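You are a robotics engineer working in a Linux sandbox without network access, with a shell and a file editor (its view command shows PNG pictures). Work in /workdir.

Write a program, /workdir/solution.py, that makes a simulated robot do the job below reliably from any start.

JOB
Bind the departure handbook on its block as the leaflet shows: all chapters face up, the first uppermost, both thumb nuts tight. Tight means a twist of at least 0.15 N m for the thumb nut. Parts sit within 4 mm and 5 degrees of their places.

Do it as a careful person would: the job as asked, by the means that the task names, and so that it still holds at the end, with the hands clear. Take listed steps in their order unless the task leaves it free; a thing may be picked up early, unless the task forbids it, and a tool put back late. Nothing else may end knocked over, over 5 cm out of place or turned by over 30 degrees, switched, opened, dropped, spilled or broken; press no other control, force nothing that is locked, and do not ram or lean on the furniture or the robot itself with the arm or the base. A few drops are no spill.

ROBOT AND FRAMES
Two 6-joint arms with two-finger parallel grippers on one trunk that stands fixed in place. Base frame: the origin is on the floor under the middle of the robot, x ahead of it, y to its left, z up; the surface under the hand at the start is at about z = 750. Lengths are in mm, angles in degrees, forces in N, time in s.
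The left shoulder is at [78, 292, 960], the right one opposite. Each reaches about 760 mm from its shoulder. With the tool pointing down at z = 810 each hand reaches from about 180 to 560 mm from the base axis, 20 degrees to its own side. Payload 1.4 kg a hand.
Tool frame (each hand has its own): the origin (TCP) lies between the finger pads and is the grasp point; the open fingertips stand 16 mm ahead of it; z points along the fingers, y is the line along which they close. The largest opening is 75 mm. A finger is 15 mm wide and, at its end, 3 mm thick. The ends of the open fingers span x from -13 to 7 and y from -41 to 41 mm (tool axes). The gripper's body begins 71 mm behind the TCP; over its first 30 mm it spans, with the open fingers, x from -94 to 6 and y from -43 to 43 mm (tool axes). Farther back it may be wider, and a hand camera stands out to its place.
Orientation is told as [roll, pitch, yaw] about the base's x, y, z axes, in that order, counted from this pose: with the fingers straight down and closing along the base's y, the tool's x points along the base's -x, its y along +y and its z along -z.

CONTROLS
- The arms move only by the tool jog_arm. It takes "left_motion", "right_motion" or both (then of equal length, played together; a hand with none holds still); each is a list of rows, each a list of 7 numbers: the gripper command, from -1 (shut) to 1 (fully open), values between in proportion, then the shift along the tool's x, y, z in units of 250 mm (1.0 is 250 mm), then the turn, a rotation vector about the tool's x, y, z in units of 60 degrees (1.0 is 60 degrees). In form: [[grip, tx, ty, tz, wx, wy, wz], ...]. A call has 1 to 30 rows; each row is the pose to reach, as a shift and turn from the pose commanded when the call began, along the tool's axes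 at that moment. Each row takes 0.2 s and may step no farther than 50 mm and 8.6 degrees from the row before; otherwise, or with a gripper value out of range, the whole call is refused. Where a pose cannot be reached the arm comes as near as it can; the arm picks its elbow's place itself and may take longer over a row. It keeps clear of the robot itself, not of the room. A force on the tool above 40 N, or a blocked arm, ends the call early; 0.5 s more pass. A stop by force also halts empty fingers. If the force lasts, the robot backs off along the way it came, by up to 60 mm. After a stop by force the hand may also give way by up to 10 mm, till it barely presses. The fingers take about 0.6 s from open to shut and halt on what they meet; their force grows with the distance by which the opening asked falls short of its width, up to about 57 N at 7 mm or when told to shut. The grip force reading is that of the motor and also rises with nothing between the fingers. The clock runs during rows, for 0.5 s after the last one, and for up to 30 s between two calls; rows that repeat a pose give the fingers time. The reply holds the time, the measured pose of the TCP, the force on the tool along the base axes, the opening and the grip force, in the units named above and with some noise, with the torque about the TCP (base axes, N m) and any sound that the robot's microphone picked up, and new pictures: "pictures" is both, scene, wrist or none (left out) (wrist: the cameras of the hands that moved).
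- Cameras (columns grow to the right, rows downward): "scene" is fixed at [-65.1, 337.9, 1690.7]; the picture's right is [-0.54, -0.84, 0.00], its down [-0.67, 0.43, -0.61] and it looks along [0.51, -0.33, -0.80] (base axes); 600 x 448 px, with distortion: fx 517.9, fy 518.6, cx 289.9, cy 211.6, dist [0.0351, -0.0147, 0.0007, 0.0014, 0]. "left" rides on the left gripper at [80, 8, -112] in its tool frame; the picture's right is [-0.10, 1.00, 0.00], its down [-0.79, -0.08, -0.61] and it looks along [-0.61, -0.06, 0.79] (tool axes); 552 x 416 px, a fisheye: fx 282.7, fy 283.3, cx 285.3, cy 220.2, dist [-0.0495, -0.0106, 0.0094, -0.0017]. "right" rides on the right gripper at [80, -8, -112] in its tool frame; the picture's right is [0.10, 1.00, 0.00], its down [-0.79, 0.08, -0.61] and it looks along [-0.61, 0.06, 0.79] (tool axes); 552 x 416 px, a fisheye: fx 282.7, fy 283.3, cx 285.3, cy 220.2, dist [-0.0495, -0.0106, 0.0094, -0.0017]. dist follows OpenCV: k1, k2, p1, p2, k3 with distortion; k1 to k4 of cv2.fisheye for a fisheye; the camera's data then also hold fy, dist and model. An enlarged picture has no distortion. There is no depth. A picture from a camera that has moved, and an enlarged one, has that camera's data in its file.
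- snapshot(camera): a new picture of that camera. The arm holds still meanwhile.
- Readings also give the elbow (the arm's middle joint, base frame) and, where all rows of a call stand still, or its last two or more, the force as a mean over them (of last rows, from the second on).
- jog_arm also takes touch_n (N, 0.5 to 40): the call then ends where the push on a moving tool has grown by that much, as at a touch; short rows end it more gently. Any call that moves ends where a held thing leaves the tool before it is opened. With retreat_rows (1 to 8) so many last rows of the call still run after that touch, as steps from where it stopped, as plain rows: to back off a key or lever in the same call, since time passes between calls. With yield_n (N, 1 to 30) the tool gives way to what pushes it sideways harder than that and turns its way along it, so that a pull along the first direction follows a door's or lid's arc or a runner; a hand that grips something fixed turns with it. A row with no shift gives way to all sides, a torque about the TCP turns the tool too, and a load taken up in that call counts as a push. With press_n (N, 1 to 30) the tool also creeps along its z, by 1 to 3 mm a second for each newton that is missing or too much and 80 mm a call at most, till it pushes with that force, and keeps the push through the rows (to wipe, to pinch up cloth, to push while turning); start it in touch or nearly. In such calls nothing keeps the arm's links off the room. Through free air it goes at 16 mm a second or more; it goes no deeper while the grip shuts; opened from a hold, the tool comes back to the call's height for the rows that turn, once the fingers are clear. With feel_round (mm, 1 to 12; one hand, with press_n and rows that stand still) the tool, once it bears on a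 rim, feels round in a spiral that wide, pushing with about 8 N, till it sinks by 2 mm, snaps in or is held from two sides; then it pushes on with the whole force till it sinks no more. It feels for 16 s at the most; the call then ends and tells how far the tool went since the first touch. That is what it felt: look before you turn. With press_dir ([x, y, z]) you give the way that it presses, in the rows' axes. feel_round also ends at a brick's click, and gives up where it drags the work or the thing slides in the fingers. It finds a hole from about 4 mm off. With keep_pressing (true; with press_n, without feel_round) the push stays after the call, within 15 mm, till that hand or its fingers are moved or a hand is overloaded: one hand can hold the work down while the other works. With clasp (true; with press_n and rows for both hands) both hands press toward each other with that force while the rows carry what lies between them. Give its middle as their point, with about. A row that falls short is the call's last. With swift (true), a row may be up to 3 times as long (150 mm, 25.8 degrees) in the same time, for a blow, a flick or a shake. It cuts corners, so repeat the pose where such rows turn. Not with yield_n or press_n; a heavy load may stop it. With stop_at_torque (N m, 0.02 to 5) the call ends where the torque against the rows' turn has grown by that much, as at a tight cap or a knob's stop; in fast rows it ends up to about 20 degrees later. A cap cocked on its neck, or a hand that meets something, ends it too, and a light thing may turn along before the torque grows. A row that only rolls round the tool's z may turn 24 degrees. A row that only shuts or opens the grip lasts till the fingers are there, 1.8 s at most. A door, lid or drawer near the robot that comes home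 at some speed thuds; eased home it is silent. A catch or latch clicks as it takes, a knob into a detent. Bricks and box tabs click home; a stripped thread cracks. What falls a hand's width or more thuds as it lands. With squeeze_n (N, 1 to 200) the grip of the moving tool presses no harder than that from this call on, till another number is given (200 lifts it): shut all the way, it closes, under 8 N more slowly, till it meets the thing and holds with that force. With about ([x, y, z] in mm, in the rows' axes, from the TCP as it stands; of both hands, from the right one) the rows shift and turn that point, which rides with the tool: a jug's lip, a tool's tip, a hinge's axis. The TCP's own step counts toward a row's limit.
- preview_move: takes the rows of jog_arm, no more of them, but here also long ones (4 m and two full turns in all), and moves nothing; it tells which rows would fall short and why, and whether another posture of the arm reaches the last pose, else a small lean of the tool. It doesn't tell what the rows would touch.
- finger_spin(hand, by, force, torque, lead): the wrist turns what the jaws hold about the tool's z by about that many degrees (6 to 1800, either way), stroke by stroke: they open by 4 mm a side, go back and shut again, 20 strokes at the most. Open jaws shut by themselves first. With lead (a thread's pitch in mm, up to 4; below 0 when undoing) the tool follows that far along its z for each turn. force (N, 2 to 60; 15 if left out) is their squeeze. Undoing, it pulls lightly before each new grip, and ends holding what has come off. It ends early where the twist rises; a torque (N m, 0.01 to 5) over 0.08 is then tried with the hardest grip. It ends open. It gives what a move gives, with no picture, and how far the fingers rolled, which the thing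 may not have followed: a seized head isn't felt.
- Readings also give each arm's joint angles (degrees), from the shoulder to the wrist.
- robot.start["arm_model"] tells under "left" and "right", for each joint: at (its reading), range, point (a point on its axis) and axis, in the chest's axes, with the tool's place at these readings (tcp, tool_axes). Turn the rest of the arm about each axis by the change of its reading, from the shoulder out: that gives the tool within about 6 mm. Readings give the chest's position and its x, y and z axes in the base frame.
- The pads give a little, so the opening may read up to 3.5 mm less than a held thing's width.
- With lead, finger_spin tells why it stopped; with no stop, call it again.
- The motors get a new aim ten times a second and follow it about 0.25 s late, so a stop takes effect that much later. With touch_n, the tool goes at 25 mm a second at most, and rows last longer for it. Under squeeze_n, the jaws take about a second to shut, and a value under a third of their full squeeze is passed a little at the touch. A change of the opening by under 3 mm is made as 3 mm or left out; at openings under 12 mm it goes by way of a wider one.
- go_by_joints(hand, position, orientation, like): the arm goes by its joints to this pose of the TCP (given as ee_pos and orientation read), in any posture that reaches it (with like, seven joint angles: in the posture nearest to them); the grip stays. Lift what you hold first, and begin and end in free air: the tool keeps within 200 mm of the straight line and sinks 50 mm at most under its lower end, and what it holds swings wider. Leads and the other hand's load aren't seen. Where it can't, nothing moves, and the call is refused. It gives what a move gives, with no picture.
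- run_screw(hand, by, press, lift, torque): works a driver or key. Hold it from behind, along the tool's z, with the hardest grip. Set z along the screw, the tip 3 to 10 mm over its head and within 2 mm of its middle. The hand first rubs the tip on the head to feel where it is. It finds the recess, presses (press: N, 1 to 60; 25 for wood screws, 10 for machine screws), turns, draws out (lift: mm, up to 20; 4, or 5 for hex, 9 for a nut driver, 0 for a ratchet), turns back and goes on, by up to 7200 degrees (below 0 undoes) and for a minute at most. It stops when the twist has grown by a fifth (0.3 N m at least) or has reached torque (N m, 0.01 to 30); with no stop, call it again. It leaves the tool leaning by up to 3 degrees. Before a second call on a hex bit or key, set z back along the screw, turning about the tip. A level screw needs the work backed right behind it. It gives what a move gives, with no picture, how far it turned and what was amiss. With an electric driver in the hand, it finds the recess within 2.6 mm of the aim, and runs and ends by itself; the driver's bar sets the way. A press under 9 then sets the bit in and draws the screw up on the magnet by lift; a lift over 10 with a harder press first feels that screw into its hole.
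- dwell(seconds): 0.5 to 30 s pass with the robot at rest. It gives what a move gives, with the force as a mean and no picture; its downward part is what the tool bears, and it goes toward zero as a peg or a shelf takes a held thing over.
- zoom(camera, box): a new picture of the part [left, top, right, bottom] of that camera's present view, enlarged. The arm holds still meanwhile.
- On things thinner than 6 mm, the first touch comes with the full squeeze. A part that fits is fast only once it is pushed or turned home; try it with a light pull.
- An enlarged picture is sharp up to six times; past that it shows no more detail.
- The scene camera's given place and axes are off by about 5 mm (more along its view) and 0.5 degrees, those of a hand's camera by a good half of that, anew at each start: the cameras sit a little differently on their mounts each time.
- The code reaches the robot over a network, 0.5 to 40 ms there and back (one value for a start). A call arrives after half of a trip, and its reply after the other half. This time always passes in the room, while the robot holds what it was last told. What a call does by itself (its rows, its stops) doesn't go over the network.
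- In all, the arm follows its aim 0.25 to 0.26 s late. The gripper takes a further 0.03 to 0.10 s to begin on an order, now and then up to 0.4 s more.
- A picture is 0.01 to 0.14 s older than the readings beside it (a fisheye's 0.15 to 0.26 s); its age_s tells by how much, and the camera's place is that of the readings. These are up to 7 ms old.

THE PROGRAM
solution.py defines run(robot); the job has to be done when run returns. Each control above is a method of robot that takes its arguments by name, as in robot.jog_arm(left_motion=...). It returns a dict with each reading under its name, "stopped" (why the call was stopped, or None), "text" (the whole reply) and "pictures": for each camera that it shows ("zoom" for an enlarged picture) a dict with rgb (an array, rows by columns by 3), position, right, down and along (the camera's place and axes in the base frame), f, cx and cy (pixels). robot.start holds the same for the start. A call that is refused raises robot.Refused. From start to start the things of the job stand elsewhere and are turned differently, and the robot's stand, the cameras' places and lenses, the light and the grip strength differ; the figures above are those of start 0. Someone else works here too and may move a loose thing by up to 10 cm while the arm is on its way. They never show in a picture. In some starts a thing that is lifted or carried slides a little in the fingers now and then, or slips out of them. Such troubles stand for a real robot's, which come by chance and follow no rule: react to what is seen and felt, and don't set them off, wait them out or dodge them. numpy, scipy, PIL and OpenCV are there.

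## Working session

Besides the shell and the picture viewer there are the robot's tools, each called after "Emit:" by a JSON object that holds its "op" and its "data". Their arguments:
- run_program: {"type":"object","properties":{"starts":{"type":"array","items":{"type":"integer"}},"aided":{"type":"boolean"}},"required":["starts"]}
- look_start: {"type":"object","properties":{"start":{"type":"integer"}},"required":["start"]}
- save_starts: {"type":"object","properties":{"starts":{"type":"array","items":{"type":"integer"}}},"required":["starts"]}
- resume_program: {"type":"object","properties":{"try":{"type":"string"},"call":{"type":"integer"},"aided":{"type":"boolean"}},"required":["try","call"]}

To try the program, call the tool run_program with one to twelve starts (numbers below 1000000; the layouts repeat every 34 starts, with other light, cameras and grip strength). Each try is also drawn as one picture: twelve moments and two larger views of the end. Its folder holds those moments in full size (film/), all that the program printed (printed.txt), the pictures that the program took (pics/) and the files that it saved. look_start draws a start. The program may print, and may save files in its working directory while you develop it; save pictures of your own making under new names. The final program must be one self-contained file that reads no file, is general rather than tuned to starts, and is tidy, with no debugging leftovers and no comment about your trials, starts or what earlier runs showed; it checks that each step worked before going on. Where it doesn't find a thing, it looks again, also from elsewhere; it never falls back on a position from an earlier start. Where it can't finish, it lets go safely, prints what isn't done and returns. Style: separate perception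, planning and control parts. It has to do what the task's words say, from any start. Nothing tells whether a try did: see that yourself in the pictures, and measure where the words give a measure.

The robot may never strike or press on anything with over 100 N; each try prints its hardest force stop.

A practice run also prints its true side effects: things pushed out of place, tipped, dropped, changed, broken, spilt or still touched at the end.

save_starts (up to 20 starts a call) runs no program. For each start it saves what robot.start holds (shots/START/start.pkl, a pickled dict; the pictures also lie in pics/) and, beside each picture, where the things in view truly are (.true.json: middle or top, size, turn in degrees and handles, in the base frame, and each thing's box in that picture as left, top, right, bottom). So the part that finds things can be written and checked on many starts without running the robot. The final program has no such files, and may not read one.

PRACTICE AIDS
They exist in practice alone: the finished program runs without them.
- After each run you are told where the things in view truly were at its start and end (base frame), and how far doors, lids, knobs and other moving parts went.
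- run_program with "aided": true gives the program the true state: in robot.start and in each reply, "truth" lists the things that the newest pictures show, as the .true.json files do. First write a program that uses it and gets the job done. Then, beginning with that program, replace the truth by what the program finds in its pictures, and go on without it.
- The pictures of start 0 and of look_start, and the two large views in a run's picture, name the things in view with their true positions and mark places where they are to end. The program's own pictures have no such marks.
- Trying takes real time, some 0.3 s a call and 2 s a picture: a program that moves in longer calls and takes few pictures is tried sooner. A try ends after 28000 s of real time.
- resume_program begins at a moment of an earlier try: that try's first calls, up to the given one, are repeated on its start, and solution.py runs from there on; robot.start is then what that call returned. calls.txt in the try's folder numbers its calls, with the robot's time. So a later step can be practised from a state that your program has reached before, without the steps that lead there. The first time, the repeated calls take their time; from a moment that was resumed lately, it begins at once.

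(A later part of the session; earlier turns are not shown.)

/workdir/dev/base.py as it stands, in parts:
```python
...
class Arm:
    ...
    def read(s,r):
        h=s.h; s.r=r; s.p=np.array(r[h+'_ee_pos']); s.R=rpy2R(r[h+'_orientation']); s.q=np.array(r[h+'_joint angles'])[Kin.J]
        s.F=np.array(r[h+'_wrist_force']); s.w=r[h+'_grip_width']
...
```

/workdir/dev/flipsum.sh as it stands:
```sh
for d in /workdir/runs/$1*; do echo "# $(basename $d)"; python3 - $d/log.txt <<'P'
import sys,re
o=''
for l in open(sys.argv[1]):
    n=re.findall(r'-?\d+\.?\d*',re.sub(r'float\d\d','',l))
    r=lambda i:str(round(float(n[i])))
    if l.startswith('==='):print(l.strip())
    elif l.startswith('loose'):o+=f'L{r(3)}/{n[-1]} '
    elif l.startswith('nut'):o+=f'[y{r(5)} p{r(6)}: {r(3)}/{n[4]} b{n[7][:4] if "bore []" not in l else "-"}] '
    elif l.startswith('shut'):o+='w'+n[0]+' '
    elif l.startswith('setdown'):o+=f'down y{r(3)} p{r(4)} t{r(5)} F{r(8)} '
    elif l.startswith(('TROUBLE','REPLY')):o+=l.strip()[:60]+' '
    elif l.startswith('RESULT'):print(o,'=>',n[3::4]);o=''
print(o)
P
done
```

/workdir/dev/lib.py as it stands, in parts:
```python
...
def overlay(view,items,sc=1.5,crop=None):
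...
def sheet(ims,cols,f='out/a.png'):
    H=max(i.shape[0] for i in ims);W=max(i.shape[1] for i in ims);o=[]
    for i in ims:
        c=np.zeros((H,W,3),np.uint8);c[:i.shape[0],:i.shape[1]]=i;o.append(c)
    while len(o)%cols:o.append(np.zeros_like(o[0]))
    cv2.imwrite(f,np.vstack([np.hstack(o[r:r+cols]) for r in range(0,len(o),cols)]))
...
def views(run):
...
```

Emit:
{"op": "run_program", "data": {"starts": [12,13,17,21,8,25], "aided": true}}

```text
start 12: the program ran to its end; ended at 435 s after 210 calls; force stops 0; side effects: none; picture: runs/037_start12/film.png
truly, at the start (base frame, mm): daily life chapter middle [423.0, -239.0, 835.0], turned 138.0 degrees; enrolment chapter middle [410.0, -120.0, 835.0], turned 127.0 degrees; insurance chapter middle [429.0, -299.0, 835.0], turned 113.0 degrees; bank chapter middle [416.0, -180.0, 835.0], turned 96.0 degrees; housing chapter middle [406.0, -90.0, 835.0], turned 80.0 degrees; flight chapter middle [426.0, -269.0, 835.0], turned 66.0 degrees; visa chapter middle [413.0, -150.0, 835.0], turned 55.0 degrees; front cover middle [420.0, -210.0, 830.0], turned 96.0 degrees; clamping strip middle [445.0, 393.0, 772.0], turned -100.0 degrees; thumb nut middle [379.0, 465.0, 765.0], turned 90.0 degrees; thumb nut middle [468.0, 467.0, 765.0], turned -50.0 degrees; back cover middle [408.0, 219.0, 835.0], turned -90.0 degrees; binding block middle [408.0, 220.0, 782.0], turned -90.0 degrees; chapter sorter middle [418.0, -195.0, 778.0], turned -84.0 degrees; fastener board middle [449.0, 417.0, 760.0], turned -100.0 degrees
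truly, at the end (base frame, mm): daily life chapter middle [423.0, -239.0, 835.0], turned 138.0 degrees; enrolment chapter middle [410.0, -120.0, 835.0], turned 127.0 degrees; insurance chapter middle [429.0, -299.0, 835.0], turned 113.0 degrees; bank chapter middle [416.0, -180.0, 835.0], turned 96.0 degrees; housing chapter middle [406.0, -90.0, 835.0], turned 80.0 degrees; flight chapter middle [426.0, -269.0, 835.0], turned 66.0 degrees; visa chapter middle [413.0, -150.0, 835.0], turned 55.0 degrees; front cover middle [420.0, -210.0, 830.0], turned 96.0 degrees; clamping strip middle [409.0, 226.0, 815.0], turned -90.0 degrees; thumb nut middle [387.0, 447.0, 765.0], turned 101.0 degrees; thumb nut middle [483.0, 417.0, 765.0], turned 21.0 degrees; back cover middle [408.0, 219.0, 835.0], turned -90.0 degrees; binding block middle [408.0, 220.0, 782.0], turned -90.0 degrees; chapter sorter middle [418.0, -195.0, 778.0], turned -84.0 degrees; fastener board middle [450.0, 417.0, 760.0], turned -100.0 degrees
The handbook is bound.

start 13: the program ran to its end; ended at 287 s after 127 calls; force stops 0; side effects: none; picture: runs/037_start13/film.png
truly, at the start (base frame, mm): daily life chapter middle [470.0, -342.0, 835.0], turned 126.0 degrees; enrolment chapter middle [483.0, -223.0, 835.0], turned 115.0 degrees; insurance chapter middle [464.0, -402.0, 835.0], turned 100.0 degrees; bank chapter middle [477.0, -283.0, 835.0], turned 84.0 degrees; housing chapter middle [486.0, -193.0, 835.0], turned 67.0 degrees; flight chapter middle [467.0, -372.0, 835.0], turned 53.0 degrees; visa chapter middle [480.0, -253.0, 835.0], turned 42.0 degrees; front cover middle [474.0, -313.0, 830.0], turned 84.0 degrees; clamping strip middle [514.0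, 277.0, 772.0], turned -90.0 degrees; thumb nut middle [551.0, 323.0, 765.0], turned -21.0 degrees; thumb nut middle [518.0, 378.0, 757.0], turned -151.0 degrees; back cover middle [458.0, 119.0, 835.0], turned -90.0 degrees; binding block middle [458.0, 120.0, 782.0], turned -90.0 degrees; chapter sorter middle [475.0, -298.0, 778.0], turned -96.0 degrees; fastener board middle [515.0, 302.0, 760.0], turned -90.0 degrees
truly, at the end (base frame, mm): daily life chapter middle [470.0, -342.0, 835.0], turned 126.0 degrees; enrolment chapter middle [483.0, -223.0, 835.0], turned 115.0 degrees; insurance chapter middle [464.0, -402.0, 835.0], turned 100.0 degrees; bank chapter middle [477.0, -283.0, 835.0], turned 84.0 degrees; housing chapter middle [486.0, -193.0, 835.0], turned 67.0 degrees; flight chapter middle [467.0, -372.0, 835.0], turned 53.0 degrees; visa chapter middle [480.0, -253.0, 835.0], turned 42.0 degrees; front cover middle [474.0, -313.0, 830.0], turned 84.0 degrees; clamping strip middle [457.0, 123.0, 815.0], turned -90.0 degrees; thumb nut middle [551.0, 323.0, 765.0], turned -21.0 degrees; thumb nut middle [499.0, 335.0, 765.0], turned -78.0 degrees; back cover middle [458.0, 119.0, 835.0], turned -90.0 degrees; binding block middle [458.0, 120.0, 782.0], turned -90.0 degrees; chapter sorter middle [475.0, -298.0, 778.0], turned -96.0 degrees; fastener board middle [515.0, 302.0, 760.0], turned -90.0 degrees
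The handbook is bound.

start 17: the program ran to its end; ended at 267 s after 124 calls; force stops 0; side effects: none; picture: runs/037_start17/film.png
truly, at the start (base frame, mm): daily life chapter middle [457.0, -198.0, 835.0], turned 137.0 degrees; enrolment chapter middle [446.0, -78.0, 835.0], turned 126.0 degrees; insurance chapter middle [463.0, -258.0, 835.0], turned 112.0 degrees; bank chapter middle [452.0, -138.0, 835.0], turned 96.0 degrees; housing chapter middle [443.0, -49.0, 835.0], turned 79.0 degrees; flight chapter middle [460.0, -228.0, 835.0], turned 65.0 degrees; visa chapter middle [449.0, -108.0, 835.0], turned 54.0 degrees; front cover middle [455.0, -168.0, 830.0], turned 96.0 degrees; clamping strip middle [394.0, 450.0, 772.0], turned -81.0 degrees; thumb nut middle [327.0, 517.0, 765.0], turned 141.0 degrees; thumb nut middle [410.0, 391.0, 757.0], turned 56.0 degrees; back cover middle [408.0, 269.0, 835.0], turned -90.0 degrees; binding block middle [408.0, 270.0, 782.0], turned -90.0 degrees; fastener board middle [390.0, 475.0, 760.0], turned -81.0 degrees; chapter sorter middle [453.0, -154.0, 778.0], turned -84.0 degrees; leaflet middle [707.0, 264.0, 883.0], turned -93.0 degrees
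truly, at the end (base frame, mm): daily life chapter middle [457.0, -198.0, 835.0], turned 137.0 degrees; enrolment chapter middle [446.0, -78.0, 835.0], turned 126.0 degrees; insurance chapter middle [463.0, -258.0, 835.0], turned 112.0 degrees; bank chapter middle [452.0, -138.0, 835.0], turned 96.0 degrees; housing chapter middle [443.0, -49.0, 835.0], turned 79.0 degrees; flight chapter middle [460.0, -228.0, 835.0], turned 65.0 degrees; visa chapter middle [449.0, -108.0, 835.0], turned 54.0 degrees; front cover middle [455.0, -168.0, 830.0], turned 96.0 degrees; clamping strip middle [396.0, 273.0, 815.0], turned -90.0 degrees; thumb nut middle [327.0, 517.0, 765.0], turned 141.0 degrees; thumb nut middle [455.0, 514.0, 765.0], turned 129.0 degrees; back cover middle [408.0, 268.0, 835.0], turned -90.0 degrees; binding block middle [408.0, 270.0, 782.0], turned -90.0 degrees; chapter sorter middle [453.0, -154.0, 778.0], turned -84.0 degrees; fastener board middle [390.0, 475.0, 760.0], turned -81.0 degrees
The handbook is bound.

start 21: the program ran to its end; ended at 367 s after 163 calls; force stops 0; side effects: none; picture: runs/037_start21/film.png
truly, at the start (base frame, mm): daily life chapter middle [482.0, -243.0, 835.0], turned 125.0 degrees; enrolment chapter middle [496.0, -124.0, 835.0], turned 114.0 degrees; insurance chapter middle [475.0, -302.0, 835.0], turned 100.0 degrees; bank chapter middle [489.0, -183.0, 835.0], turned 83.0 degrees; housing chapter middle [499.0, -94.0, 835.0], turned 67.0 degrees; flight chapter middle [478.0, -273.0, 835.0], turned 53.0 degrees; visa chapter middle [492.0, -153.0, 835.0], turned 42.0 degrees; front cover middle [485.0, -213.0, 830.0], turned 83.0 degrees; clamping strip middle [548.0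, 373.0, 772.0], turned -89.0 degrees; thumb nut middle [448.0, 426.0, 765.0], turned -140.0 degrees; thumb nut middle [620.0, 468.0, 757.0], turned -60.0 degrees; fastener board middle [548.0, 398.0, 760.0], turned -89.0 degrees; back cover middle [508.0, 219.0, 835.0], turned -90.0 degrees; chapter sorter middle [487.0, -198.0, 778.0], turned -97.0 degrees; binding block middle [508.0, 220.0, 782.0], turned -90.0 degrees
truly, at the end (base frame, mm): daily life chapter middle [482.0, -243.0, 835.0], turned 125.0 degrees; enrolment chapter middle [496.0, -124.0, 835.0], turned 114.0 degrees; insurance chapter middle [475.0, -302.0, 835.0], turned 100.0 degrees; bank chapter middle [489.0, -183.0, 835.0], turned 83.0 degrees; housing chapter middle [499.0, -94.0, 835.0], turned 67.0 degrees; flight chapter middle [478.0, -273.0, 835.0], turned 53.0 degrees; visa chapter middle [492.0, -153.0, 835.0], turned 42.0 degrees; front cover middle [485.0, -213.0, 830.0], turned 83.0 degrees; clamping strip middle [501.0, 220.0, 815.0], turned -91.0 degrees; thumb nut middle [553.0, 434.0, 765.0], turned 9.0 degrees; thumb nut middle [620.0, 468.0, 757.0], turned -60.0 degrees; back cover middle [508.0, 218.0, 835.0], turned -90.0 degrees; binding block middle [508.0, 220.0, 782.0], turned -90.0 degrees; chapter sorter middle [487.0, -198.0, 778.0], turned -97.0 degrees; fastener board middle [548.0, 398.0, 760.0], turned -89.0 degrees
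The handbook is bound.

start 8: the program ran to its end; ended at 288 s after 129 calls; force stops 0; side effects: none; picture: runs/037_start8/film.png
truly, at the start (base frame, mm): daily life chapter middle [442.0, -396.0, 835.0], turned 124.0 degrees; enrolment chapter middle [458.0, -277.0, 835.0], turned 113.0 degrees; insurance chapter middle [434.0, -455.0, 835.0], turned 99.0 degrees; bank chapter middle [450.0, -336.0, 835.0], turned 82.0 degrees; housing chapter middle [462.0, -247.0, 835.0], turned 66.0 degrees; flight chapter middle [438.0, -425.0, 835.0], turned 51.0 degrees; visa chapter middle [454.0, -306.0, 835.0], turned 40.0 degrees; front cover middle [446.0, -366.0, 830.0], turned 82.0 degrees; clamping strip middle [442.0, 200.0, 772.0], turned -91.0 degrees; thumb nut middle [508.0, 329.0, 757.0], turned 68.0 degrees; thumb nut middle [398.0, 266.0, 765.0], turned 72.0 degrees; fastener board middle [443.0, 225.0, 760.0], turned -91.0 degrees; back cover middle [458.0, 69.0, 835.0], turned -90.0 degrees; binding block middle [458.0, 70.0, 782.0], turned -90.0 degrees; chapter sorter middle [448.0, -351.0, 778.0], turned -98.0 degrees
truly, at the end (base frame, mm): daily life chapter middle [442.0, -396.0, 835.0], turned 124.0 degrees; enrolment chapter middle [458.0, -277.0, 835.0], turned 113.0 degrees; insurance chapter middle [434.0, -455.0, 835.0], turned 99.0 degrees; bank chapter middle [450.0, -336.0, 835.0], turned 82.0 degrees; housing chapter middle [462.0, -247.0, 835.0], turned 66.0 degrees; flight chapter middle [438.0, -425.0, 835.0], turned 51.0 degrees; visa chapter middle [454.0, -306.0, 835.0], turned 40.0 degrees; front cover middle [446.0, -366.0, 830.0], turned 82.0 degrees; clamping strip middle [461.0, 70.0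, 815.0], turned -92.0 degrees; thumb nut middle [508.0, 329.0, 757.0], turned 68.0 degrees; thumb nut middle [458.0, 245.0, 765.0], turned 129.0 degrees; back cover middle [458.0, 68.0, 835.0], turned -90.0 degrees; chapter sorter middle [448.0, -351.0, 778.0], turned -98.0 degrees; binding block middle [458.0, 70.0, 782.0], turned -90.0 degrees; fastener board middle [443.0, 224.0, 760.0], turned -91.0 degrees
The handbook is bound.

start 25: the program ran to its end; ended at 376 s after 178 calls; force stops 0; side effects: none; picture: runs/037_start25/film.png
truly, at the start (base frame, mm): daily life chapter middle [463.0, -336.0, 835.0], turned 146.0 degrees; enrolment chapter middle [434.0, -219.0, 835.0], turned 135.0 degrees; insurance chapter middle [478.0, -394.0, 835.0], turned 121.0 degrees; bank chapter middle [448.0, -278.0, 835.0], turned 104.0 degrees; housing chapter middle [426.0, -190.0, 835.0], turned 88.0 degrees; flight chapter middle [471.0, -365.0, 835.0], turned 74.0 degrees; visa chapter middle [441.0, -249.0, 835.0], turned 63.0 degrees; front cover middle [456.0, -307.0, 830.0], turned 104.0 degrees; clamping strip middle [444.0, 295.0, 772.0], turned -100.0 degrees; thumb nut middle [483.0, 364.0, 765.0], turned -169.0 degrees; thumb nut middle [572.0, 362.0, 757.0], turned -114.0 degrees; back cover middle [458.0, 119.0, 835.0], turned -90.0 degrees; binding block middle [458.0, 120.0, 782.0], turned -90.0 degrees; chapter sorter middle [452.0, -293.0, 778.0], turned -76.0 degrees; fastener board middle [449.0, 320.0, 760.0], turned -100.0 degrees
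truly, at the end (base frame, mm): daily life chapter middle [463.0, -336.0, 835.0], turned 146.0 degrees; enrolment chapter middle [434.0, -219.0, 835.0], turned 135.0 degrees; insurance chapter middle [478.0, -394.0, 835.0], turned 121.0 degrees; bank chapter middle [448.0, -278.0, 835.0], turned 104.0 degrees; housing chapter middle [426.0, -190.0, 835.0], turned 88.0 degrees; flight chapter middle [471.0, -365.0, 835.0], turned 74.0 degrees; visa chapter middle [441.0, -249.0, 835.0], turned 63.0 degrees; front cover middle [456.0, -307.0, 830.0], turned 104.0 degrees; clamping strip middle [455.0, 123.0, 815.0], turned -92.0 degrees; thumb nut middle [384.0, 347.0, 765.0], turned -138.0 degrees; thumb nut middle [572.0, 362.0, 757.0], turned -114.0 degrees; back cover middle [458.0, 118.0, 835.0], turned -90.0 degrees; binding block middle [458.0, 120.0, 782.0], turned -90.0 degrees; chapter sorter middle [452.0, -293.0, 778.0], turned -76.0 degrees; fastener board middle [451.0, 322.0, 760.0], turned -101.0 degrees
The handbook is bound.
```

```bash
cd /workdir && bash dev/flipsum.sh 037
```

```text
# 037_start12
=== spoil
w16.8 L179/0.97 [y99 p33: 177/0.98 b-0.2] w23.5 down y-32 p42 t105 F7  => ['0', '90']
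L91/0.89 [y-31 p1: 91/0.93 b-0.0] w23.3 down y40 p42 t49 F5  => ['0', '180']
=== right
L180/0.88 TROUBLE the thumb nut is not where it was seen  => ['0', '180']
L11/0.82 [y61 p0: 1/0.97 b-0.1] w23.5 down y50 p0 t1 F3  => ['0', '180']
L5/0.84 [y49 p1: 1/0.98 b-0.2] w23.6 down y60 p0 t1 F4  => ['0', '180']
L6/0.82 [y64 p0: 1/0.96 b-0.2] w23.5 down y50 p0 t1 F4  => ['0', '180']
L5/0.88 [y49 p0: 1/0.97 b-0.2] w23.5 down y60 p0 t1 F3  => ['0', '180']
=== spoil
L170/0.87 [y73 p33: 173/1.0 b-0.3] w23.1 down y40 p42 t99 F4  => ['86', '180']
=== right
L84/0.81 [y40 p1: 86/0.9 b-0.0] w23.3 down y73 p33 t53 F3  => ['0', '180']
L12/0.84 [y48 p0: 1/0.97 b-0.3] w23.8 down y50 p0 t1 F3  => ['0', '180']
L5/0.78 [y49 p0: 0/1.0 b-0.2] w24.0 down y60 p0 t0 F3  => ['0', '180']
L7/0.85 [y64 p0: 1/0.99 b-0.2] w23.6 down y50 p0 t0 F3  => ['0', '180']
L5/0.82 [y49 p0: 0/0.98 b-0.2] w23.8 down y60 p0 t0 F3  => ['0', '180']

# 037_start13
=== spoil
w16.9 L180/0.99 [y83 p32: 177/0.98 b-0.1] w23.7 down y32 p42 t103 F4  => ['0', '86']
L95/0.82 [y40 p1: 94/0.91 b-0.0] w23.4 down y-63 p42 t53 F4  => ['0', '180']
=== right
L180/0.88 TROUBLE the thumb nut is not where it was seen  => ['0', '180']
L179/0.81 [y79 p33: 179/1.0 b0.65] w23.8 down y-54 p42 t105 F3  => ['0', '86']
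L84/0.88 [y-52 p1: 86/0.89 b1.50] w23.5 down y32 p42 t44 F4  => ['0', '0']
=== spoil
L179/0.9 [y78 p32: 178/1.0 b-0.1] w23.3 down y-54 p42 t104 F4  => ['0', '86']
=== right
L84/0.51 [y-62 p1: 86/0.93 b-0.0] [y-54 p0: 86/0.93 b-0.0] w23.1 down y80 p33 t53 F4  => ['0', '0']

# 037_start17
=== spoil
w16.8 L179/0.96 [y100 p32: 175/1.0 b-0.2] w23.8 down y41 p42 t105 F4  => ['0', '86']
L86/0.81 [y41 p1: 95/0.9 b-0.0] [y42 p0: 95/0.93 b-0.0] w23.4 down y47 p42 t53 F4  => ['0', '180']
=== right
L180/0.93 [y103 p32: 3/1.0 b0.37] [y81 p0: 179/0.89 b1.07] [y104 p32: 175/1.0 b0.46] w23.8 down y41 p42 t102 F5  => ['0', '86']
L84/0.88 [y39 p1: 86/0.88 b1.49] w23.4 down y47 p42 t44 F4  => ['0', '0']
=== spoil
L180/0.91 [y103 p32: 177/0.98 b-0.2] w23.4 down y41 p42 t105 F4  => ['0', '86']
=== right
L86/0.86 [y40 p1: 85/0.86 b-0.0] w23.1 down y105 p33 t52 F3  => ['0', '0']

# 037_start21
=== spoil
w16.9 L173/1.0 [y46 p0: 179/0.92 b-0.4] w23.4 down y24 p42 t139 F4  => ['0', '0']
L179/0.9 [y101 p32: 175/1.0 b-0.1] w23.8 down y-60 p42 t109 F4  => ['86', '0']
L87/0.93 [y90 p1: 94/0.97 b-0.1] [y91 p33: 89/0.71 b-] w23.0 down y44 p0 t56 F4  => ['180', '0']
=== right
L179/0.9 [y51 p0: 178/0.94 b0.95] w23.8 down y33 p42 t140 F4  => ['180', '0']
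L180/0.9 [y108 p33: 170/1.0 b0.73] w23.0 down y34 p42 t115 F4  => ['86', '0']
L87/0.86 [y34 p1: 87/0.9 b1.47] w23.4 down y33 p42 t45 F4  => ['0', '0']
=== spoil
L180/0.99 [y109 p32: 175/1.0 b-0.2] w23.4 down y35 p42 t109 F4  => ['86', '0']
=== right
L84/0.81 [y34 p1: 85/0.95 b-0.0] w23.4 down y110 p33 t52 F3  => ['0', '0']

# 037_start25
=== spoil
w16.8 L178/0.91 [y84 p32: 177/1.0 b-0.0] w23.2 down y56 p42 t107 F9  => ['86', '0']
L86/0.91 [y55 p1: 94/0.97 b-0.0] [y57 p33: 97/0.75 b-] w23.2 down y45 p42 t23 F9  => ['180', '0']
=== right
L178/0.94 [y63 p32: 174/0.94 b0.92] w23.6 down y56 p42 t110 F9  => ['86', '0']
L84/0.91 [y56 p33: 88/0.83 b-] w23.6 down y54 p0 t55 F4  => ['0', '0']
=== spoil
L175/0.68 [y52 p1: 179/0.94 b-0.3] w23.6 down y56 p42 t137 F9  => ['0', '0']
L172/0.77 TROUBLE the thumb nut is not where it was seen  => ['0', '0']
L178/0.82 [y58 p33: 168/0.91 b-0.1] w23.2 down y-58 p42 t94 F4  => ['86', '0']
=== right
L87/0.86 [y-59 p1: 86/0.9 b-0.0] w22.8 REPLY 296.8 heard: thud REPLY 296.8 stopped in row 15 (left hand): the held thing le TROUBLE the left arm was stopped: stopped in row 15 (left ha  => ['180', '0']
L178/0.98 [y66 p32: 170/0.97 b0.85] w22.0 down y45 p42 t95 F10  => ['86', '0']
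L80/0.66 [y45 p0: 85/0.88 b1.64] w23.2 down y57 p42 t43 F10  => ['0', '0']

# 037_start8
=== spoil
w16.9 L178/1.0 [y30 p30: 178/0.97 b-0.1] w24.0 down y30 p42 t105 F5  => ['0', '90']
L88/0.85 [y37 p1: 89/0.88 b-0.0] w23.1 down y29 p42 t47 F10  => ['0', '180']
=== right
L174/1.0 [y84 p1: 178/0.93 b1.79] w23.1 down y21 p42 t138 F4  => ['0', '180']
L178/0.93 [y59 p32: 177/1.0 b0.85] w22.2 down y-67 p42 t104 F3  => ['0', '86']
L85/0.94 [y96 p0: 85/0.95 b-0.0] w23.3 down y59 p33 t54 F3  => ['0', '0']
=== spoil
L178/0.96 [y61 p33: 174/1.0 b-0.1] w23.1 down y-76 p42 t110 F3  => ['0', '86']
=== right
L86/0.84 [y95 p32: 88/0.8 b-] w23.3 down y21 p42 t16 F4  => ['0', '0']
```

```bash
cd /workdir && cat dev/lib.py && grep -B3 "not where" runs/037*/log.txt | cut -c1-220
```

```text
import glob,json,pickle,time,sys
for _f in sorted(glob.glob('/workdir/src/*.py')): exec(compile(open(_f).read(),_f,'exec'))
np.set_printoptions(precision=2,suppress=True,linewidth=220)
def dbg(*a,level=1): print(*a)
def ps(P): return f"{P.p.round(1)} {turn_of(P.R).round(1)}"
def loadpic(f):
    d=json.load(open(f[:-4]+'.json'));d['rgb']=cv2.imread(f)[:,:,::-1].copy()
    if 'dist' in d:d['dist']=np.array(d['dist'])
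    return d
def overlay(view,items,sc=1.5,crop=None):
    im=cv2.resize(np.clip(view.rgb[:,:,::-1],0,255).astype(np.uint8),None,fx=sc,fy=sc,interpolation=cv2.INTER_CUBIC)
    for model,pose in items:
        pts,found,nr,st=match_edges(view,model(pose.inv@view.pose.p),pose,3)
        if not len(pts):continue
        px=view.project(pose@pts)
        for a,b,s in zip(px,found,st):
            ok=s>0.15 and np.linalg.norm(a-b)<1.5
            cv2.circle(im,tuple((((a+.5)*sc-.5)*16).astype(int).tolist()),14,(0,255,0) if ok else (255,0,255),-1,cv2.LINE_AA,4)
    if crop is not None:
        c=((view.project(crop[0])[0]+.5)*sc).astype(np.float32);im=cv2.getRectSubPix(im,crop[1],(float(c[0]),float(c[1])))
    return im
def sheet(ims,cols,f='out/a.png'):
    H=max(i.shape[0] for i in ims);W=max(i.shape[1] for i in ims);o=[]
    for i in ims:
        c=np.zeros((H,W,3),np.uint8);c[:i.shape[0],:i.shape[1]]=i;o.append(c)
    while len(o)%cols:o.append(np.zeros_like(o[0]))
    cv2.imwrite(f,np.vstack([np.hstack(o[r:r+cols]) for r in range(0,len(o),cols)]))
def hs(rgb):
    r,g,b=np.moveaxis(np.log(rgb+6.0),-1,0);u,v=(r-g)/2**.5,(r+g-2*b)/6**.5
    return np.degrees(np.arctan2(v,u))%360,np.hypot(u,v),(r+g+b)/3
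def keep(v): pass
def note(**k): pass
def views(run):
    out=[]
    for d in pickle.load(open(glob.glob(f'/workdir/runs/{run}/views.pkl')[0],'rb')):
        v=View.__new__(View);v.rgb=d['rgb'].astype(np.float32);v.pose=Pose(d['p'],d['R']);v.focal=d['focal'];v.centre=d['centre'];v.model=d['model'];v.dist=d['dist'];v.tag=d['tag'];v.solids=[]
        for f in d['solids']:
            s=Solid.__new__(Solid);s.faces=f;v.solids.append(s)
        v.n={a:Pose(*b) if isinstance(b,tuple) and len(b)==2 and np.shape(b[1])==(3,3) else b for a,b in d['notes'].items()};out.append(v)
    return out
runs/037_start12/log.txt-spots [(array([429., 433., 761.]), 0.97), (array([381., 465., 761.]), 0.91), (array([541., 467., 761.]), 0.31), (array([541., 355., 761.]), 0.3)]
runs/037_start12/log.txt-loose [427.58 433.16 764.19] 179.59 [np.float32(0.7825904)] 0.88
runs/037_start12/log.txt-spots [(array([408., 427., 764.]), 0.11), (array([426., 449., 764.]), 0.02), (array([448., 453., 764.]), 0.02), (array([436., 419., 764.]), 0.0)]
runs/037_start12/log.txt:TROUBLE the thumb nut is not where it was seen
--
runs/037_start13/log.txt-spots [(array([448., 337., 761.]), 0.92), (array([556., 323., 761.]), 0.85), (array([578., 271., 761.]), 0.35), (array([580., 293., 761.]), 0.19)]
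runs/037_start13/log.txt-loose [447.02 337.25 764.35] 179.68 [np.float32(0.72581315)] 0.88
runs/037_start13/log.txt-spots [(array([427., 353., 764.]), 0.15), (array([467., 323., 764.]), 0.1), (array([455., 345., 764.]), 0.07), (array([441., 327., 764.]), 0.01)]
runs/037_start13/log.txt:TROUBLE the thumb nut is not where it was seen
--
runs/037_start25/log.txt-spots [(array([408., 355., 761.]), 0.94), (array([576., 363., 761.]), 0.81), (array([598., 247., 761.]), 0.29), (array([512., 279., 761.]), 0.24)]
runs/037_start25/log.txt-loose [407.99 354.88 761.05] 171.95 [np.float32(-0.11149335)] 0.77
runs/037_start25/log.txt-spots [(array([404., 375., 761.]), 0.08), (array([414., 351., 761.]), 0.03), (array([392., 349., 761.]), -0.0), (array([428., 369., 761.]), -0.02)]
runs/037_start25/log.txt:TROUBLE the thumb nut is not where it was seen
```

```bash
cd /workdir && cat src/10_vision.py
```

```text
# ======================================================================================
# Perception: pictures, colours, and models fitted to edges
# ======================================================================================

# Hue, its tolerance, and the least and most saturation, in log-opponent colour.
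HUES = {
    "red": (31, 13, 0.45, 9), "pink": (19, 18, 0.13, 0.62), "orange": (62, 13, 0.5, 9),
    "yellow": (84, 11, 0.45, 9), "green": (158, 24, 0.2, 9), "teal": (208, 18, 0.2, 9),
    "navy": (255, 17, 0.2, 9), "purple": (294, 22, 0.22, 9), "wood": (72, 18, 0.2, 0.68),
    "brass": (68, 36, 0.42, 9), "grey": (0, 999, -1, 0.15),
}


def tone(rgb):
    """The hue, saturation and brightness of white-balanced pixels."""
    r, g, b = np.moveaxis(np.log(rgb + 6.0), -1, 0)
    u, v = (r - g) / 2 ** 0.5, (r + g - 2 * b) / 6 ** 0.5
    return np.degrees(np.arctan2(v, u)), np.hypot(u, v), (r + g + b) / 3


def likeness(rgb, colour):
    """How well pixels match a named colour, from 0 to 1."""
    hue, saturation, brightness = tone(rgb)
    if colour == "black":
        return np.clip((4.45 - brightness) / 0.3, 0, 1) * np.clip(3 - saturation / 0.13, 0, 1)
    middle, tolerance, least, most = HUES[colour]
    off = (hue - middle + 180) % 360 - 180
    return (np.clip(2 - 1.5 * np.abs(off) / tolerance, 0, 1)
            * np.clip(0.5 + (saturation - least) / 0.14, 0, 1)
            * np.clip(0.5 + (most - saturation) / 0.14, 0, 1))


class Solid:
    """A convex body that may hide things from a camera."""

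    def __init__(self, corners):
        self.faces = np.unique(ConvexHull(corners).equations.round(5), axis=0)

    def hides(self, eye, points):
        start = self.faces[:, :3] @ eye + self.faces[:, 3]
        rate = (points - eye) @ self.faces[:, :3].T + 1e-9
        cross = -start / rate
        enter = np.where(rate < 0, cross, 0).max(1)
        leave = np.where(rate > 0, cross, 1).min(1)
        return np.maximum(enter, 0) < np.minimum(leave, 1) - 1e-4


def box_corners(low, high):
    return np.array(list(itertools.product(*zip(low, high))), float)


def hand_parts(width):
    """The corners of the gripper's fingers and body, a little enlarged (tool axes)."""
    finger = np.array([[8, -1, 19], [-14, -1, 19], [8, 5, 19], [-14, 5, 19], [8, -1, -75],
                       [8, 31, -55], [8, 31, -75], [-94, -1, -60], [-94, 25, -60]])
    fingers = [(finger + Y * width / 2) * [1, side, 1] for side in (-1, 1)]
    return fingers + [box_corners([-94, -56, -140], [8, 56, -62])]


class View:
    """A picture with its camera's pose and lens, and what stands in its way."""

    def __init__(self, picture, correction=Pose(), balance=(1, 1, 1), solids=()):
        rgb = np.asarray(picture["rgb"], np.float32) * np.float32(balance)
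        self.rgb = cv2.GaussianBlur(rgb, (0, 0), 0.7)
        axes = Rotation.from_matrix(np.c_[picture["right"], picture["down"], picture["along"]])
        self.pose = correction @ Pose(picture["position"], axes.as_matrix())
        self.focal = np.array([picture["f"], picture.get("fy", picture["f"])])
        self.model, self.dist = picture.get("model"), picture.get("dist")
        self.centre = np.array([picture["cx"], picture["cy"]]) - (0.5 if self.model else 0.0)
        self.solids = list(solids)

    def behind(self, boxes):
        """The same view, with boxes (frame, low, high) in its way as well."""
        view = copy.copy(self)
        view.solids = self.solids + [Solid(frame @ box_corners(*box)) for frame, *box in boxes]
        return view

    def project(self, points):
        local = self.pose.inv @ np.reshape(points, (-1, 3))
        if self.model == "fisheye":
            radius = np.hypot(local[:, 0], local[:, 1]) + 1e-9
            angle = np.arctan2(radius, local[:, 2])
            bent = angle * np.polyval(np.r_[self.dist[::-1], 1], np.minimum(angle, 1.5) ** 2)
            flat = local[:, :2] * (bent / radius)[:, None]
        else:
            flat = local[:, :2] / np.maximum(local[:, 2:], 1e-3)
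            if self.model:
                square = np.minimum((flat ** 2).sum(1, keepdims=True), 1)
                flat = flat * (1 + self.dist[0] * square + self.dist[1] * square ** 2)
        return flat * self.focal + self.centre

    def sees(self, points):
        points = np.reshape(points, (-1, 3))
        pixels = self.project(points)
        seen = ((pixels > 3) & (pixels < np.array(self.rgb.shape[1::-1]) - 4)).all(1)
        if self.model == "fisheye":
            seen &= np.linalg.norm((pixels - self.centre) / self.focal, axis=1) < 0.98
        for solid in self.solids:
            seen[seen] = ~solid.hides(self.pose.p, points[seen])
        return seen

    def at(self, pixels):
        """The colours at an array of pixel positions."""
        grid = np.clip(pixels, -9, 9999).astype(np.float32).reshape(len(pixels), -1, 2)
        rgb = cv2.remap(self.rgb, grid, None, cv2.INTER_LINEAR, borderMode=cv2.BORDER_REPLICATE)
        return rgb.reshape(*pixels.shape[:-1], 3)

    def colours(self, points):
        """The colours at an array of points in space."""
        return self.at(self.project(points).reshape(*points.shape[:-1], 2))

    def share(self, points, colour):
        """How much of the visible ones of these points has the colour."""
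        points = points[self.sees(points)]
        return float(likeness(self.colours(points), colour).mean()) if len(points) else 0.0


def grid_points(low, high, z, step):
    xs, ys = (np.arange(a, b + 1e-6, step) for a, b in zip(low, high))
    return np.stack(np.meshgrid(xs, ys, [z], indexing="ij"), -1)[:, :, 0]


def patch(low, high, step=4.0, z=0.0):
    return grid_points(low, high, z, step).reshape(-1, 3)


def search_plane(view, pattern, frame, extent, yaws, step=3.0, count=1):
    """Finds where a pattern of (points, colour, weight) lies best in a frame's xy plane.

    Returns (pose, score) for the best places; a perfect and wholly visible match scores 1.
    """
    reach = int(max(np.linalg.norm(points, axis=1).max() for points, _, _ in pattern) / step) + 2
    half = (np.ceil(np.divide(extent, step)) + reach) * step
    grid = frame @ grid_points(-half, half, 0, step)
    seen = view.sees(grid).reshape(grid.shape[:2])
    rgb = view.colours(grid)
    maps = {colour: cv2.GaussianBlur(np.float32((2 * likeness(rgb, colour) - 1) * seen), (0, 0), 0.6)
            for _, colour, _ in pattern}
    scores = np.zeros((len(yaws), *seen.shape), np.float32)
    for score, yaw in zip(scores, yaws):
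        kernels = {colour: np.zeros((2 * reach + 1,) * 2, np.float32) for colour in maps}
        for points, colour, weight in pattern:
            cells = np.round(points @ turn(0, 0, yaw).T / step).astype(int)[:, :2] + reach
            np.add.at(kernels[colour], tuple(cells.T), weight / len(points))
        for colour, kernel in kernels.items():
            score += cv2.filter2D(maps[colour], -1, kernel, borderType=cv2.BORDER_CONSTANT)
    scores = scores[:, reach:-reach, reach:-reach] / sum(abs(weight) for _, _, weight in pattern)
    grid, places = grid[reach:-reach, reach:-reach], []
    for _ in range(count):
        k, i, j = np.unravel_index(scores.argmax(), scores.shape)
        places.append((Pose(grid[i, j], frame.R @ turn(0, 0, yaws[k])), float(scores[k, i, j])))
        scores[:, np.linalg.norm(grid - grid[i, j], axis=2) < 22] = -1
    return places


def best_of(findings):
    """The best one of several (pose, score)."""
    return max(findings, key=lambda finding: finding[1])


class Edges:
    """Points on a model's edges, each with its edge's direction and the coloured side."""

    def __init__(self):
        self.rows = np.zeros((0, 3, 3))
        self.colours = np.zeros(0, "U12")
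        self.solids = []

    def add(self, points, along, inward, colour):
        self.rows = np.vstack([self.rows, np.stack(np.broadcast_arrays(points, along, inward), 1)])
        self.colours = np.r_[self.colours, [colour] * len(points)]

    def include(self, other, pose):
        points, along, inward = other.rows.transpose(1, 0, 2)
        self.rows = np.vstack([self.rows, np.stack([pose @ points, along @ pose.R.T, inward @ pose.R.T], 1)])
        self.colours = np.r_[self.colours, other.colours]

    def keep(self, chosen):
        self.rows, self.colours = self.rows[chosen], self.colours[chosen]

    def line(self, a, b, inward, colour, step=5.0):
        a, b = np.array(a, float), np.array(b, float)
        count = max(2, int(np.linalg.norm(b - a) / step))
        shares = (np.arange(count)[:, None] + 0.75) / (count + 0.5)
        self.add(a + shares * (b - a), unit(b - a), unit(inward), colour)

    def arc(self, centre, radius, angles, side, colour):
        """A level arc; side is 1 where the colour lies outside it and -1 where inside."""
        angles = np.radians(angles)
        outward = np.c_[np.cos(angles), np.sin(angles), 0 * angles]
        self.add(centre + radius * outward, np.cross(Z, outward), side * outward, colour)

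    def outline(self, low, high, eye, colour, step=5.0):
        """The silhouette of a box as seen from the eye."""
        bounds = np.array([low, high], float)
        facing = np.array([eye < bounds[0], eye > bounds[1]])
        for k, (i, j) in enumerate([(1, 2), (2, 0), (0, 1)]):
            for m, n in itertools.product((0, 1), repeat=2):
                if facing[m, i] != facing[n, j]:
                    ends, inward = bounds.copy(), np.zeros(3)
                    ends[:, i], ends[:, j] = bounds[m, i], bounds[n, j]
                    inward[i], inward[j] = 1 - 2 * m, 1 - 2 * n
                    self.line(*ends, inward, colour, step)


def match_edges(view, edges, pose, reach):
    """Looks across each visible edge, up to reach pixels, for the end of its colour.

    Returns the model's points, the pixels found, the outward normals and the matches' strengths.
    """
    seen = view.sees(pose @ edges.rows[:, 0])
    for solid in edges.solids:
        seen[seen] = ~solid.hides(pose.inv @ view.pose.p, edges.rows[seen, 0])
    if not seen.any():
        return np.zeros((0, 3)), np.zeros((0, 2)), np.zeros((0, 2)), np.zeros(0)
    (points, along, inward), colours = edges.rows[seen].transpose(1, 0, 2), edges.colours[seen]
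    pixels = view.project(pose @ points)
    normals = unit(view.project(pose @ (points + 0.1 * along)) - pixels)[:, ::-1] * [1, -1]
    inside = view.project(pose @ (points + 0.1 * inward)) - pixels
    normals *= np.where((normals * inside).sum(1, keepdims=True) > 0, -1, 1)
    offsets = np.arange(-reach - 3, reach + 3.1, 0.5)
    rgb = view.at(pixels[:, None] + offsets[None, :, None] * normals[:, None])
    like = np.zeros(rgb.shape[:2])
    for colour in set(colours) - {"any"}:
        like[colours == colour] = likeness(rgb[colours == colour], colour)
    shifted = [np.s_[:, 6 + k:len(offsets) - 6 + k] for k in range(-6, 7)]
    ending = (np.mean([like[s] for s in shifted[1:5]], 0)
              * (1 - 0.8 * np.mean([like[s] for s in shifted[9:]], 0)))
    change = np.linalg.norm(rgb[shifted[8]] - rgb[shifted[4]], axis=2)
    ending[colours == "any"] = (change / (change + 12))[colours == "any"]
    peak = (change >= np.roll(change, 1, 1)) & (change >= np.roll(change, -1, 1))
    peak[:, [0, -1]] = False
    strength = peak * ending * change / (change + 8)
    best = np.clip((strength * (1 - 0.3 * (offsets[6:-6] / reach) ** 2)).argmax(1), 1, None)
    rows = np.arange(len(best))
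    a, b, c = (change[rows, best + k] for k in (-1, 0, 1))
    found = offsets[6 + best] + 0.25 * np.clip((c - a) / (2 * b - a - c + 1e-6), -1, 1)
    return points, pixels + found[:, None] * normals, normals, strength[rows, best]


def fit_edges(view, model, guess, reaches, spread=(15, 15, 15, 5, 5, 5)):
    """Moves a model from a guessed pose onto its edges in the picture.

    model(eye) gives the edges in the model's frame, and spread how far the guess may be off along
    and about the model's axes. Returns the pose and the share of the edges that bear it out.
    """
    spread, state = np.array(spread, float), np.zeros(6)

    def posed(x):
        return guess @ Pose(x[:3] * spread[:3], turn(*(x[3:] * spread[3:])))

    for reach in reaches:
        pose = posed(state)
        points, found, normals, strength = match_edges(view, model(pose.inv @ view.pose.p), pose, reach)
        if (strength > 0.15).sum() < 8:
            return guess, 0.0

        def misses(x):
            return ((view.project(posed(x) @ points) - found) * normals).sum(1)

        for scale in np.array([1, 0.7, 0.5, 0.35, 0.25]) * max(reach, 3) * 0.8:
            miss = misses(state)
            J = np.array([(misses(state + 0.01 * e) - miss) / 0.01 for e in np.eye(6)]).T
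            weight = (strength > 0.15) * strength / scale ** 2 / (1 + (miss / scale) ** 2) ** 2
            state -= np.linalg.solve(J.T * weight @ J + np.eye(6), J.T @ (weight * miss) + state)
    return posed(state), float(((np.abs(misses(state)) < 1.5) & (strength > 0.15)).mean())
```

```bash
cd /workdir && cat > dev/t34.py <<'E'
exec(open('/workdir/dev/lib.py').read())
ims=[]
for s in (12,13,25):
    V=views(f'037_start{s}')
    for i,v in enumerate(V):
        if v.tag=='nut' and v.model=='fisheye' and (i+1==len(V) or V[i+1].tag!='nut'):
            ims.append(overlay(v,[],1))
sheet(ims,3)
E
python3 dev/t34.py
```

```text
(no output)
```

View /workdir/out/a.png

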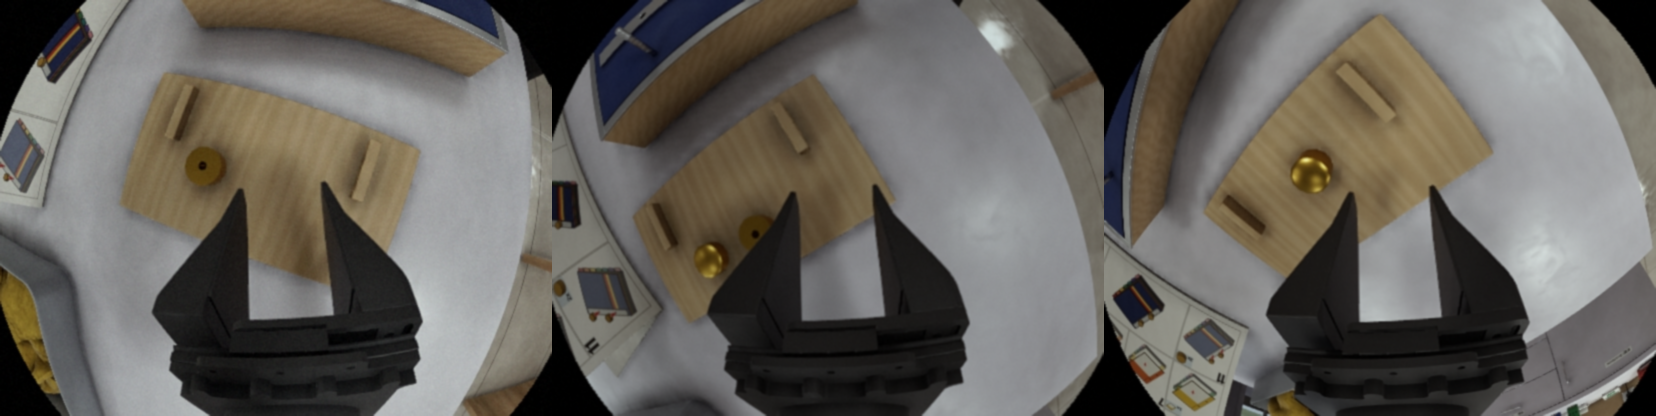

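```bash
cd /workdir && python3 - <<'E'
import glob,re,numpy as np
np.set_printoptions(precision=0,suppress=True)
for d in sorted(glob.glob('runs/03[057]_*')):
    o=[];l0=None
    for l in open(d+'/log.txt'):
        n=re.findall(r'-?\d+\.?\d*',l)
        if l.startswith('loose'):l0=np.array(n[:3],float)
        if l.startswith('nut') and l0 is not None:o.append(str(np.array(n[:3],float)-l0));l0=None
    s=[np.array(re.findall(r'-?\d+\.?\d*',l)[:3],float) for l in open(d+'/log.txt') if l.startswith('strip [')]
    print(d[5:],'strip',s[1]-s[0] if len(s)>1 else '',*o)
E
sed -n 1,75p src/12_things.py
```

```text
030_start36 strip [ 3. -0.  0.]
030_start37 strip [-0.  1. -1.]
030_start38 strip [ 4. -1. -1.]
030_start41 strip [ 4. -2. -0.]
030_start43 strip [ 1. -2. -3.]
030_start48 strip [-1. -0. -0.]
030_start49 strip 
030_start52 strip [-3. -5. -2.]
030_start55 strip 
030_start66 strip 
030_start69 strip [-4.  2.  0.]
030_start95 strip [ 5. -5. -4.]
035_start100 strip [ 2. -1. -1.]
035_start39 strip [ 1. -1. -1.]
035_start51 strip [ 3.  2. -2.]
035_start53 strip [ 5. -2. -1.]
035_start58 strip 
035_start60 strip [-1.  1. -1.]
035_start64 strip [-4. -1. -0.]
035_start79 strip [-2.  1. -1.]
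035_start83 strip [ 3. -1.  1.]
035_start88 strip [-3.  0. -0.]
035_start89 strip [ 2.  3. -1.]
035_start99 strip [-3.  1. -0.]
037_start12 strip [ 0. -0. -1.] [-1.  5.  3.] [ 0.  1. -2.] [0. 3. 3.] [-1.  4.  5.] [0. 5. 2.] [-1.  4.  5.] [-0.  3.  2.] [0. 5. 2.] [-1.  3.  2.] [-1.  4.  3.] [1. 4. 2.] [-1.  4.  5.]
037_start13 strip [-2. -1. -0.] [-5.  2. -2.] [-1.  2. -1.] [-6.  2. -0.] [-2. -2.  1.] [-5.  1. -0.] [-4.  0.  6.]
037_start17 strip [ 1.  2. -1.] [-1.  4. -3.] [-1.  6.  2.] [-6.  5. -1.] [-1.  5.  2.] [-6.  5. -1.] [-1.  5.  2.]
037_start21 strip [ 3.  2. -0.] [-3.  1. -1.] [-5. -4. -6.] [-6. -2. -2.] [-3.  2. -1.] [-4. -4. -2.] [-1.  1. -0.] [-3. -4. -5.] [-1.  1.  1.]
037_start25 strip [-4. -0. -0.] [-13.   4.  -9.] [-4.  8.  2.] [-13.   3.  -4.] [-13.   6.  -3.] [-5.  6.  3.] [-12.   5.  -2.] [-4.  3.  6.] [-12.   8.  -2.] [-4.  4. -1.]
037_start8 strip [-9.  0. -1.] [-9.  6.  2.] [-9.  3.  4.] [-8.  9.  3.] [-8. -0.  0.] [-6. 11.  2.] [-9. -2. -1.] [-11.   7.   0.]
# ======================================================================================
# Perception: the things of the job
# ======================================================================================

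TABLE = 750.0

# The sheets in the leaflet's order, from the bottom up: thickness, place of the tab along the
# fore-edge, and slot in the sorter. A sheet's frame lies in its middle: x runs up the page,
# y to the spine and z out of its face.
Sheet = collections.namedtuple("Sheet", "name colour thickness tab slot")
SHEETS = [
    Sheet("daily life chapter", "pink", 4.0, -87, 5),
    Sheet("enrolment chapter", "purple", 4.0, -58, 1),
    Sheet("insurance chapter", "teal", 4.0, -29, 7),
    Sheet("bank chapter", "green", 4.0, 0, 3),
    Sheet("housing chapter", "yellow", 4.0, 29, 0),
    Sheet("flight chapter", "orange", 4.0, 58, 6),
    Sheet("visa chapter", "red", 4.0, 87, 2),
    Sheet("front cover", "navy", 3.0, None, 4),
]
FRONT = SHEETS[-1]
STACK = sum(sheet.thickness for sheet in SHEETS)
HALF_LENGTH, HALF_WIDTH = 105.0, 74.0
HOLES = np.array([[-40.0, 62.0, 0.0], [40.0, 62.0, 0.0]])
HOLE_RADIUS = 3.5
SHEET_WEIGHT = 1.1
PAGE_CORNER = (29.0, 51.0)    # where the white page meets the coloured header and spine band

# The book's frame lies in the middle of the back cover's upper face, with a sheet's axes.
BOOK_LEVEL = 813.0
POST_HEIGHT, POST_RADIUS = 46.0, 2.5
TIPS = HOLES + POST_HEIGHT * Z

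# The sorter's frame lies in the middle of the standing sheets' upper edges, with x along them.
SORTER_LEVEL, WALL_HEIGHT = 904.0, 51.0


def slot_pose(sheet, foot=(0, 0, 0), lean=0.0):
    """How a sheet stands in the sorter's frame: in its slot, or with its foot shifted, and leaning."""
    slot = np.array([0, 105 - 30 * sheet.slot, -2 * HALF_WIDTH])
    return Pose(slot + foot, turn(lean, 0, 0)) @ Pose(HALF_WIDTH * Z, turn(-90, 0, 0))


def waiting(sheet):
    """This sheet and those after it, each with its pose in its slot."""
    return {other: slot_pose(other) for other in SHEETS[SHEETS.index(sheet):]}


def place_of(sheet):
    """Where a sheet belongs, in the book's frame."""
    below = sum(other.thickness for other in SHEETS[:SHEETS.index(sheet)])
    return Pose((below + sheet.thickness / 2) * Z)


def sheet_boxes(sheet):
    half = np.array([HALF_LENGTH, HALF_WIDTH, sheet.thickness / 2])
    boxes = [np.array([-half, half])]
    if sheet.tab is not None:
        boxes.append(np.array([[sheet.tab - 13, -85, -1.5], [sheet.tab + 13, -HALF_WIDTH, 1.5]]))
    return boxes


def sorter_boxes(stances):
    """The sorter's walls, its base and the sheets in it, as (frame, low, high)."""
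    sheets = [(pose, low + 0.3, high - 0.3) for sheet, pose in stances.items()
              for low, high in sheet_boxes(sheet)]
    return sheets + [(Pose(), (-82, -125, -160), (82, 125, WALL_HEIGHT - 2 * HALF_WIDTH)),
                     (Pose(), (-115, -125, -160), (115, 125, -146))]


def outline_model(sheet, eye):
    edges = Edges()
    for low, high in sheet_boxes(sheet):
        edges.outline(low, high, eye, sheet.colour)
    return edges
```

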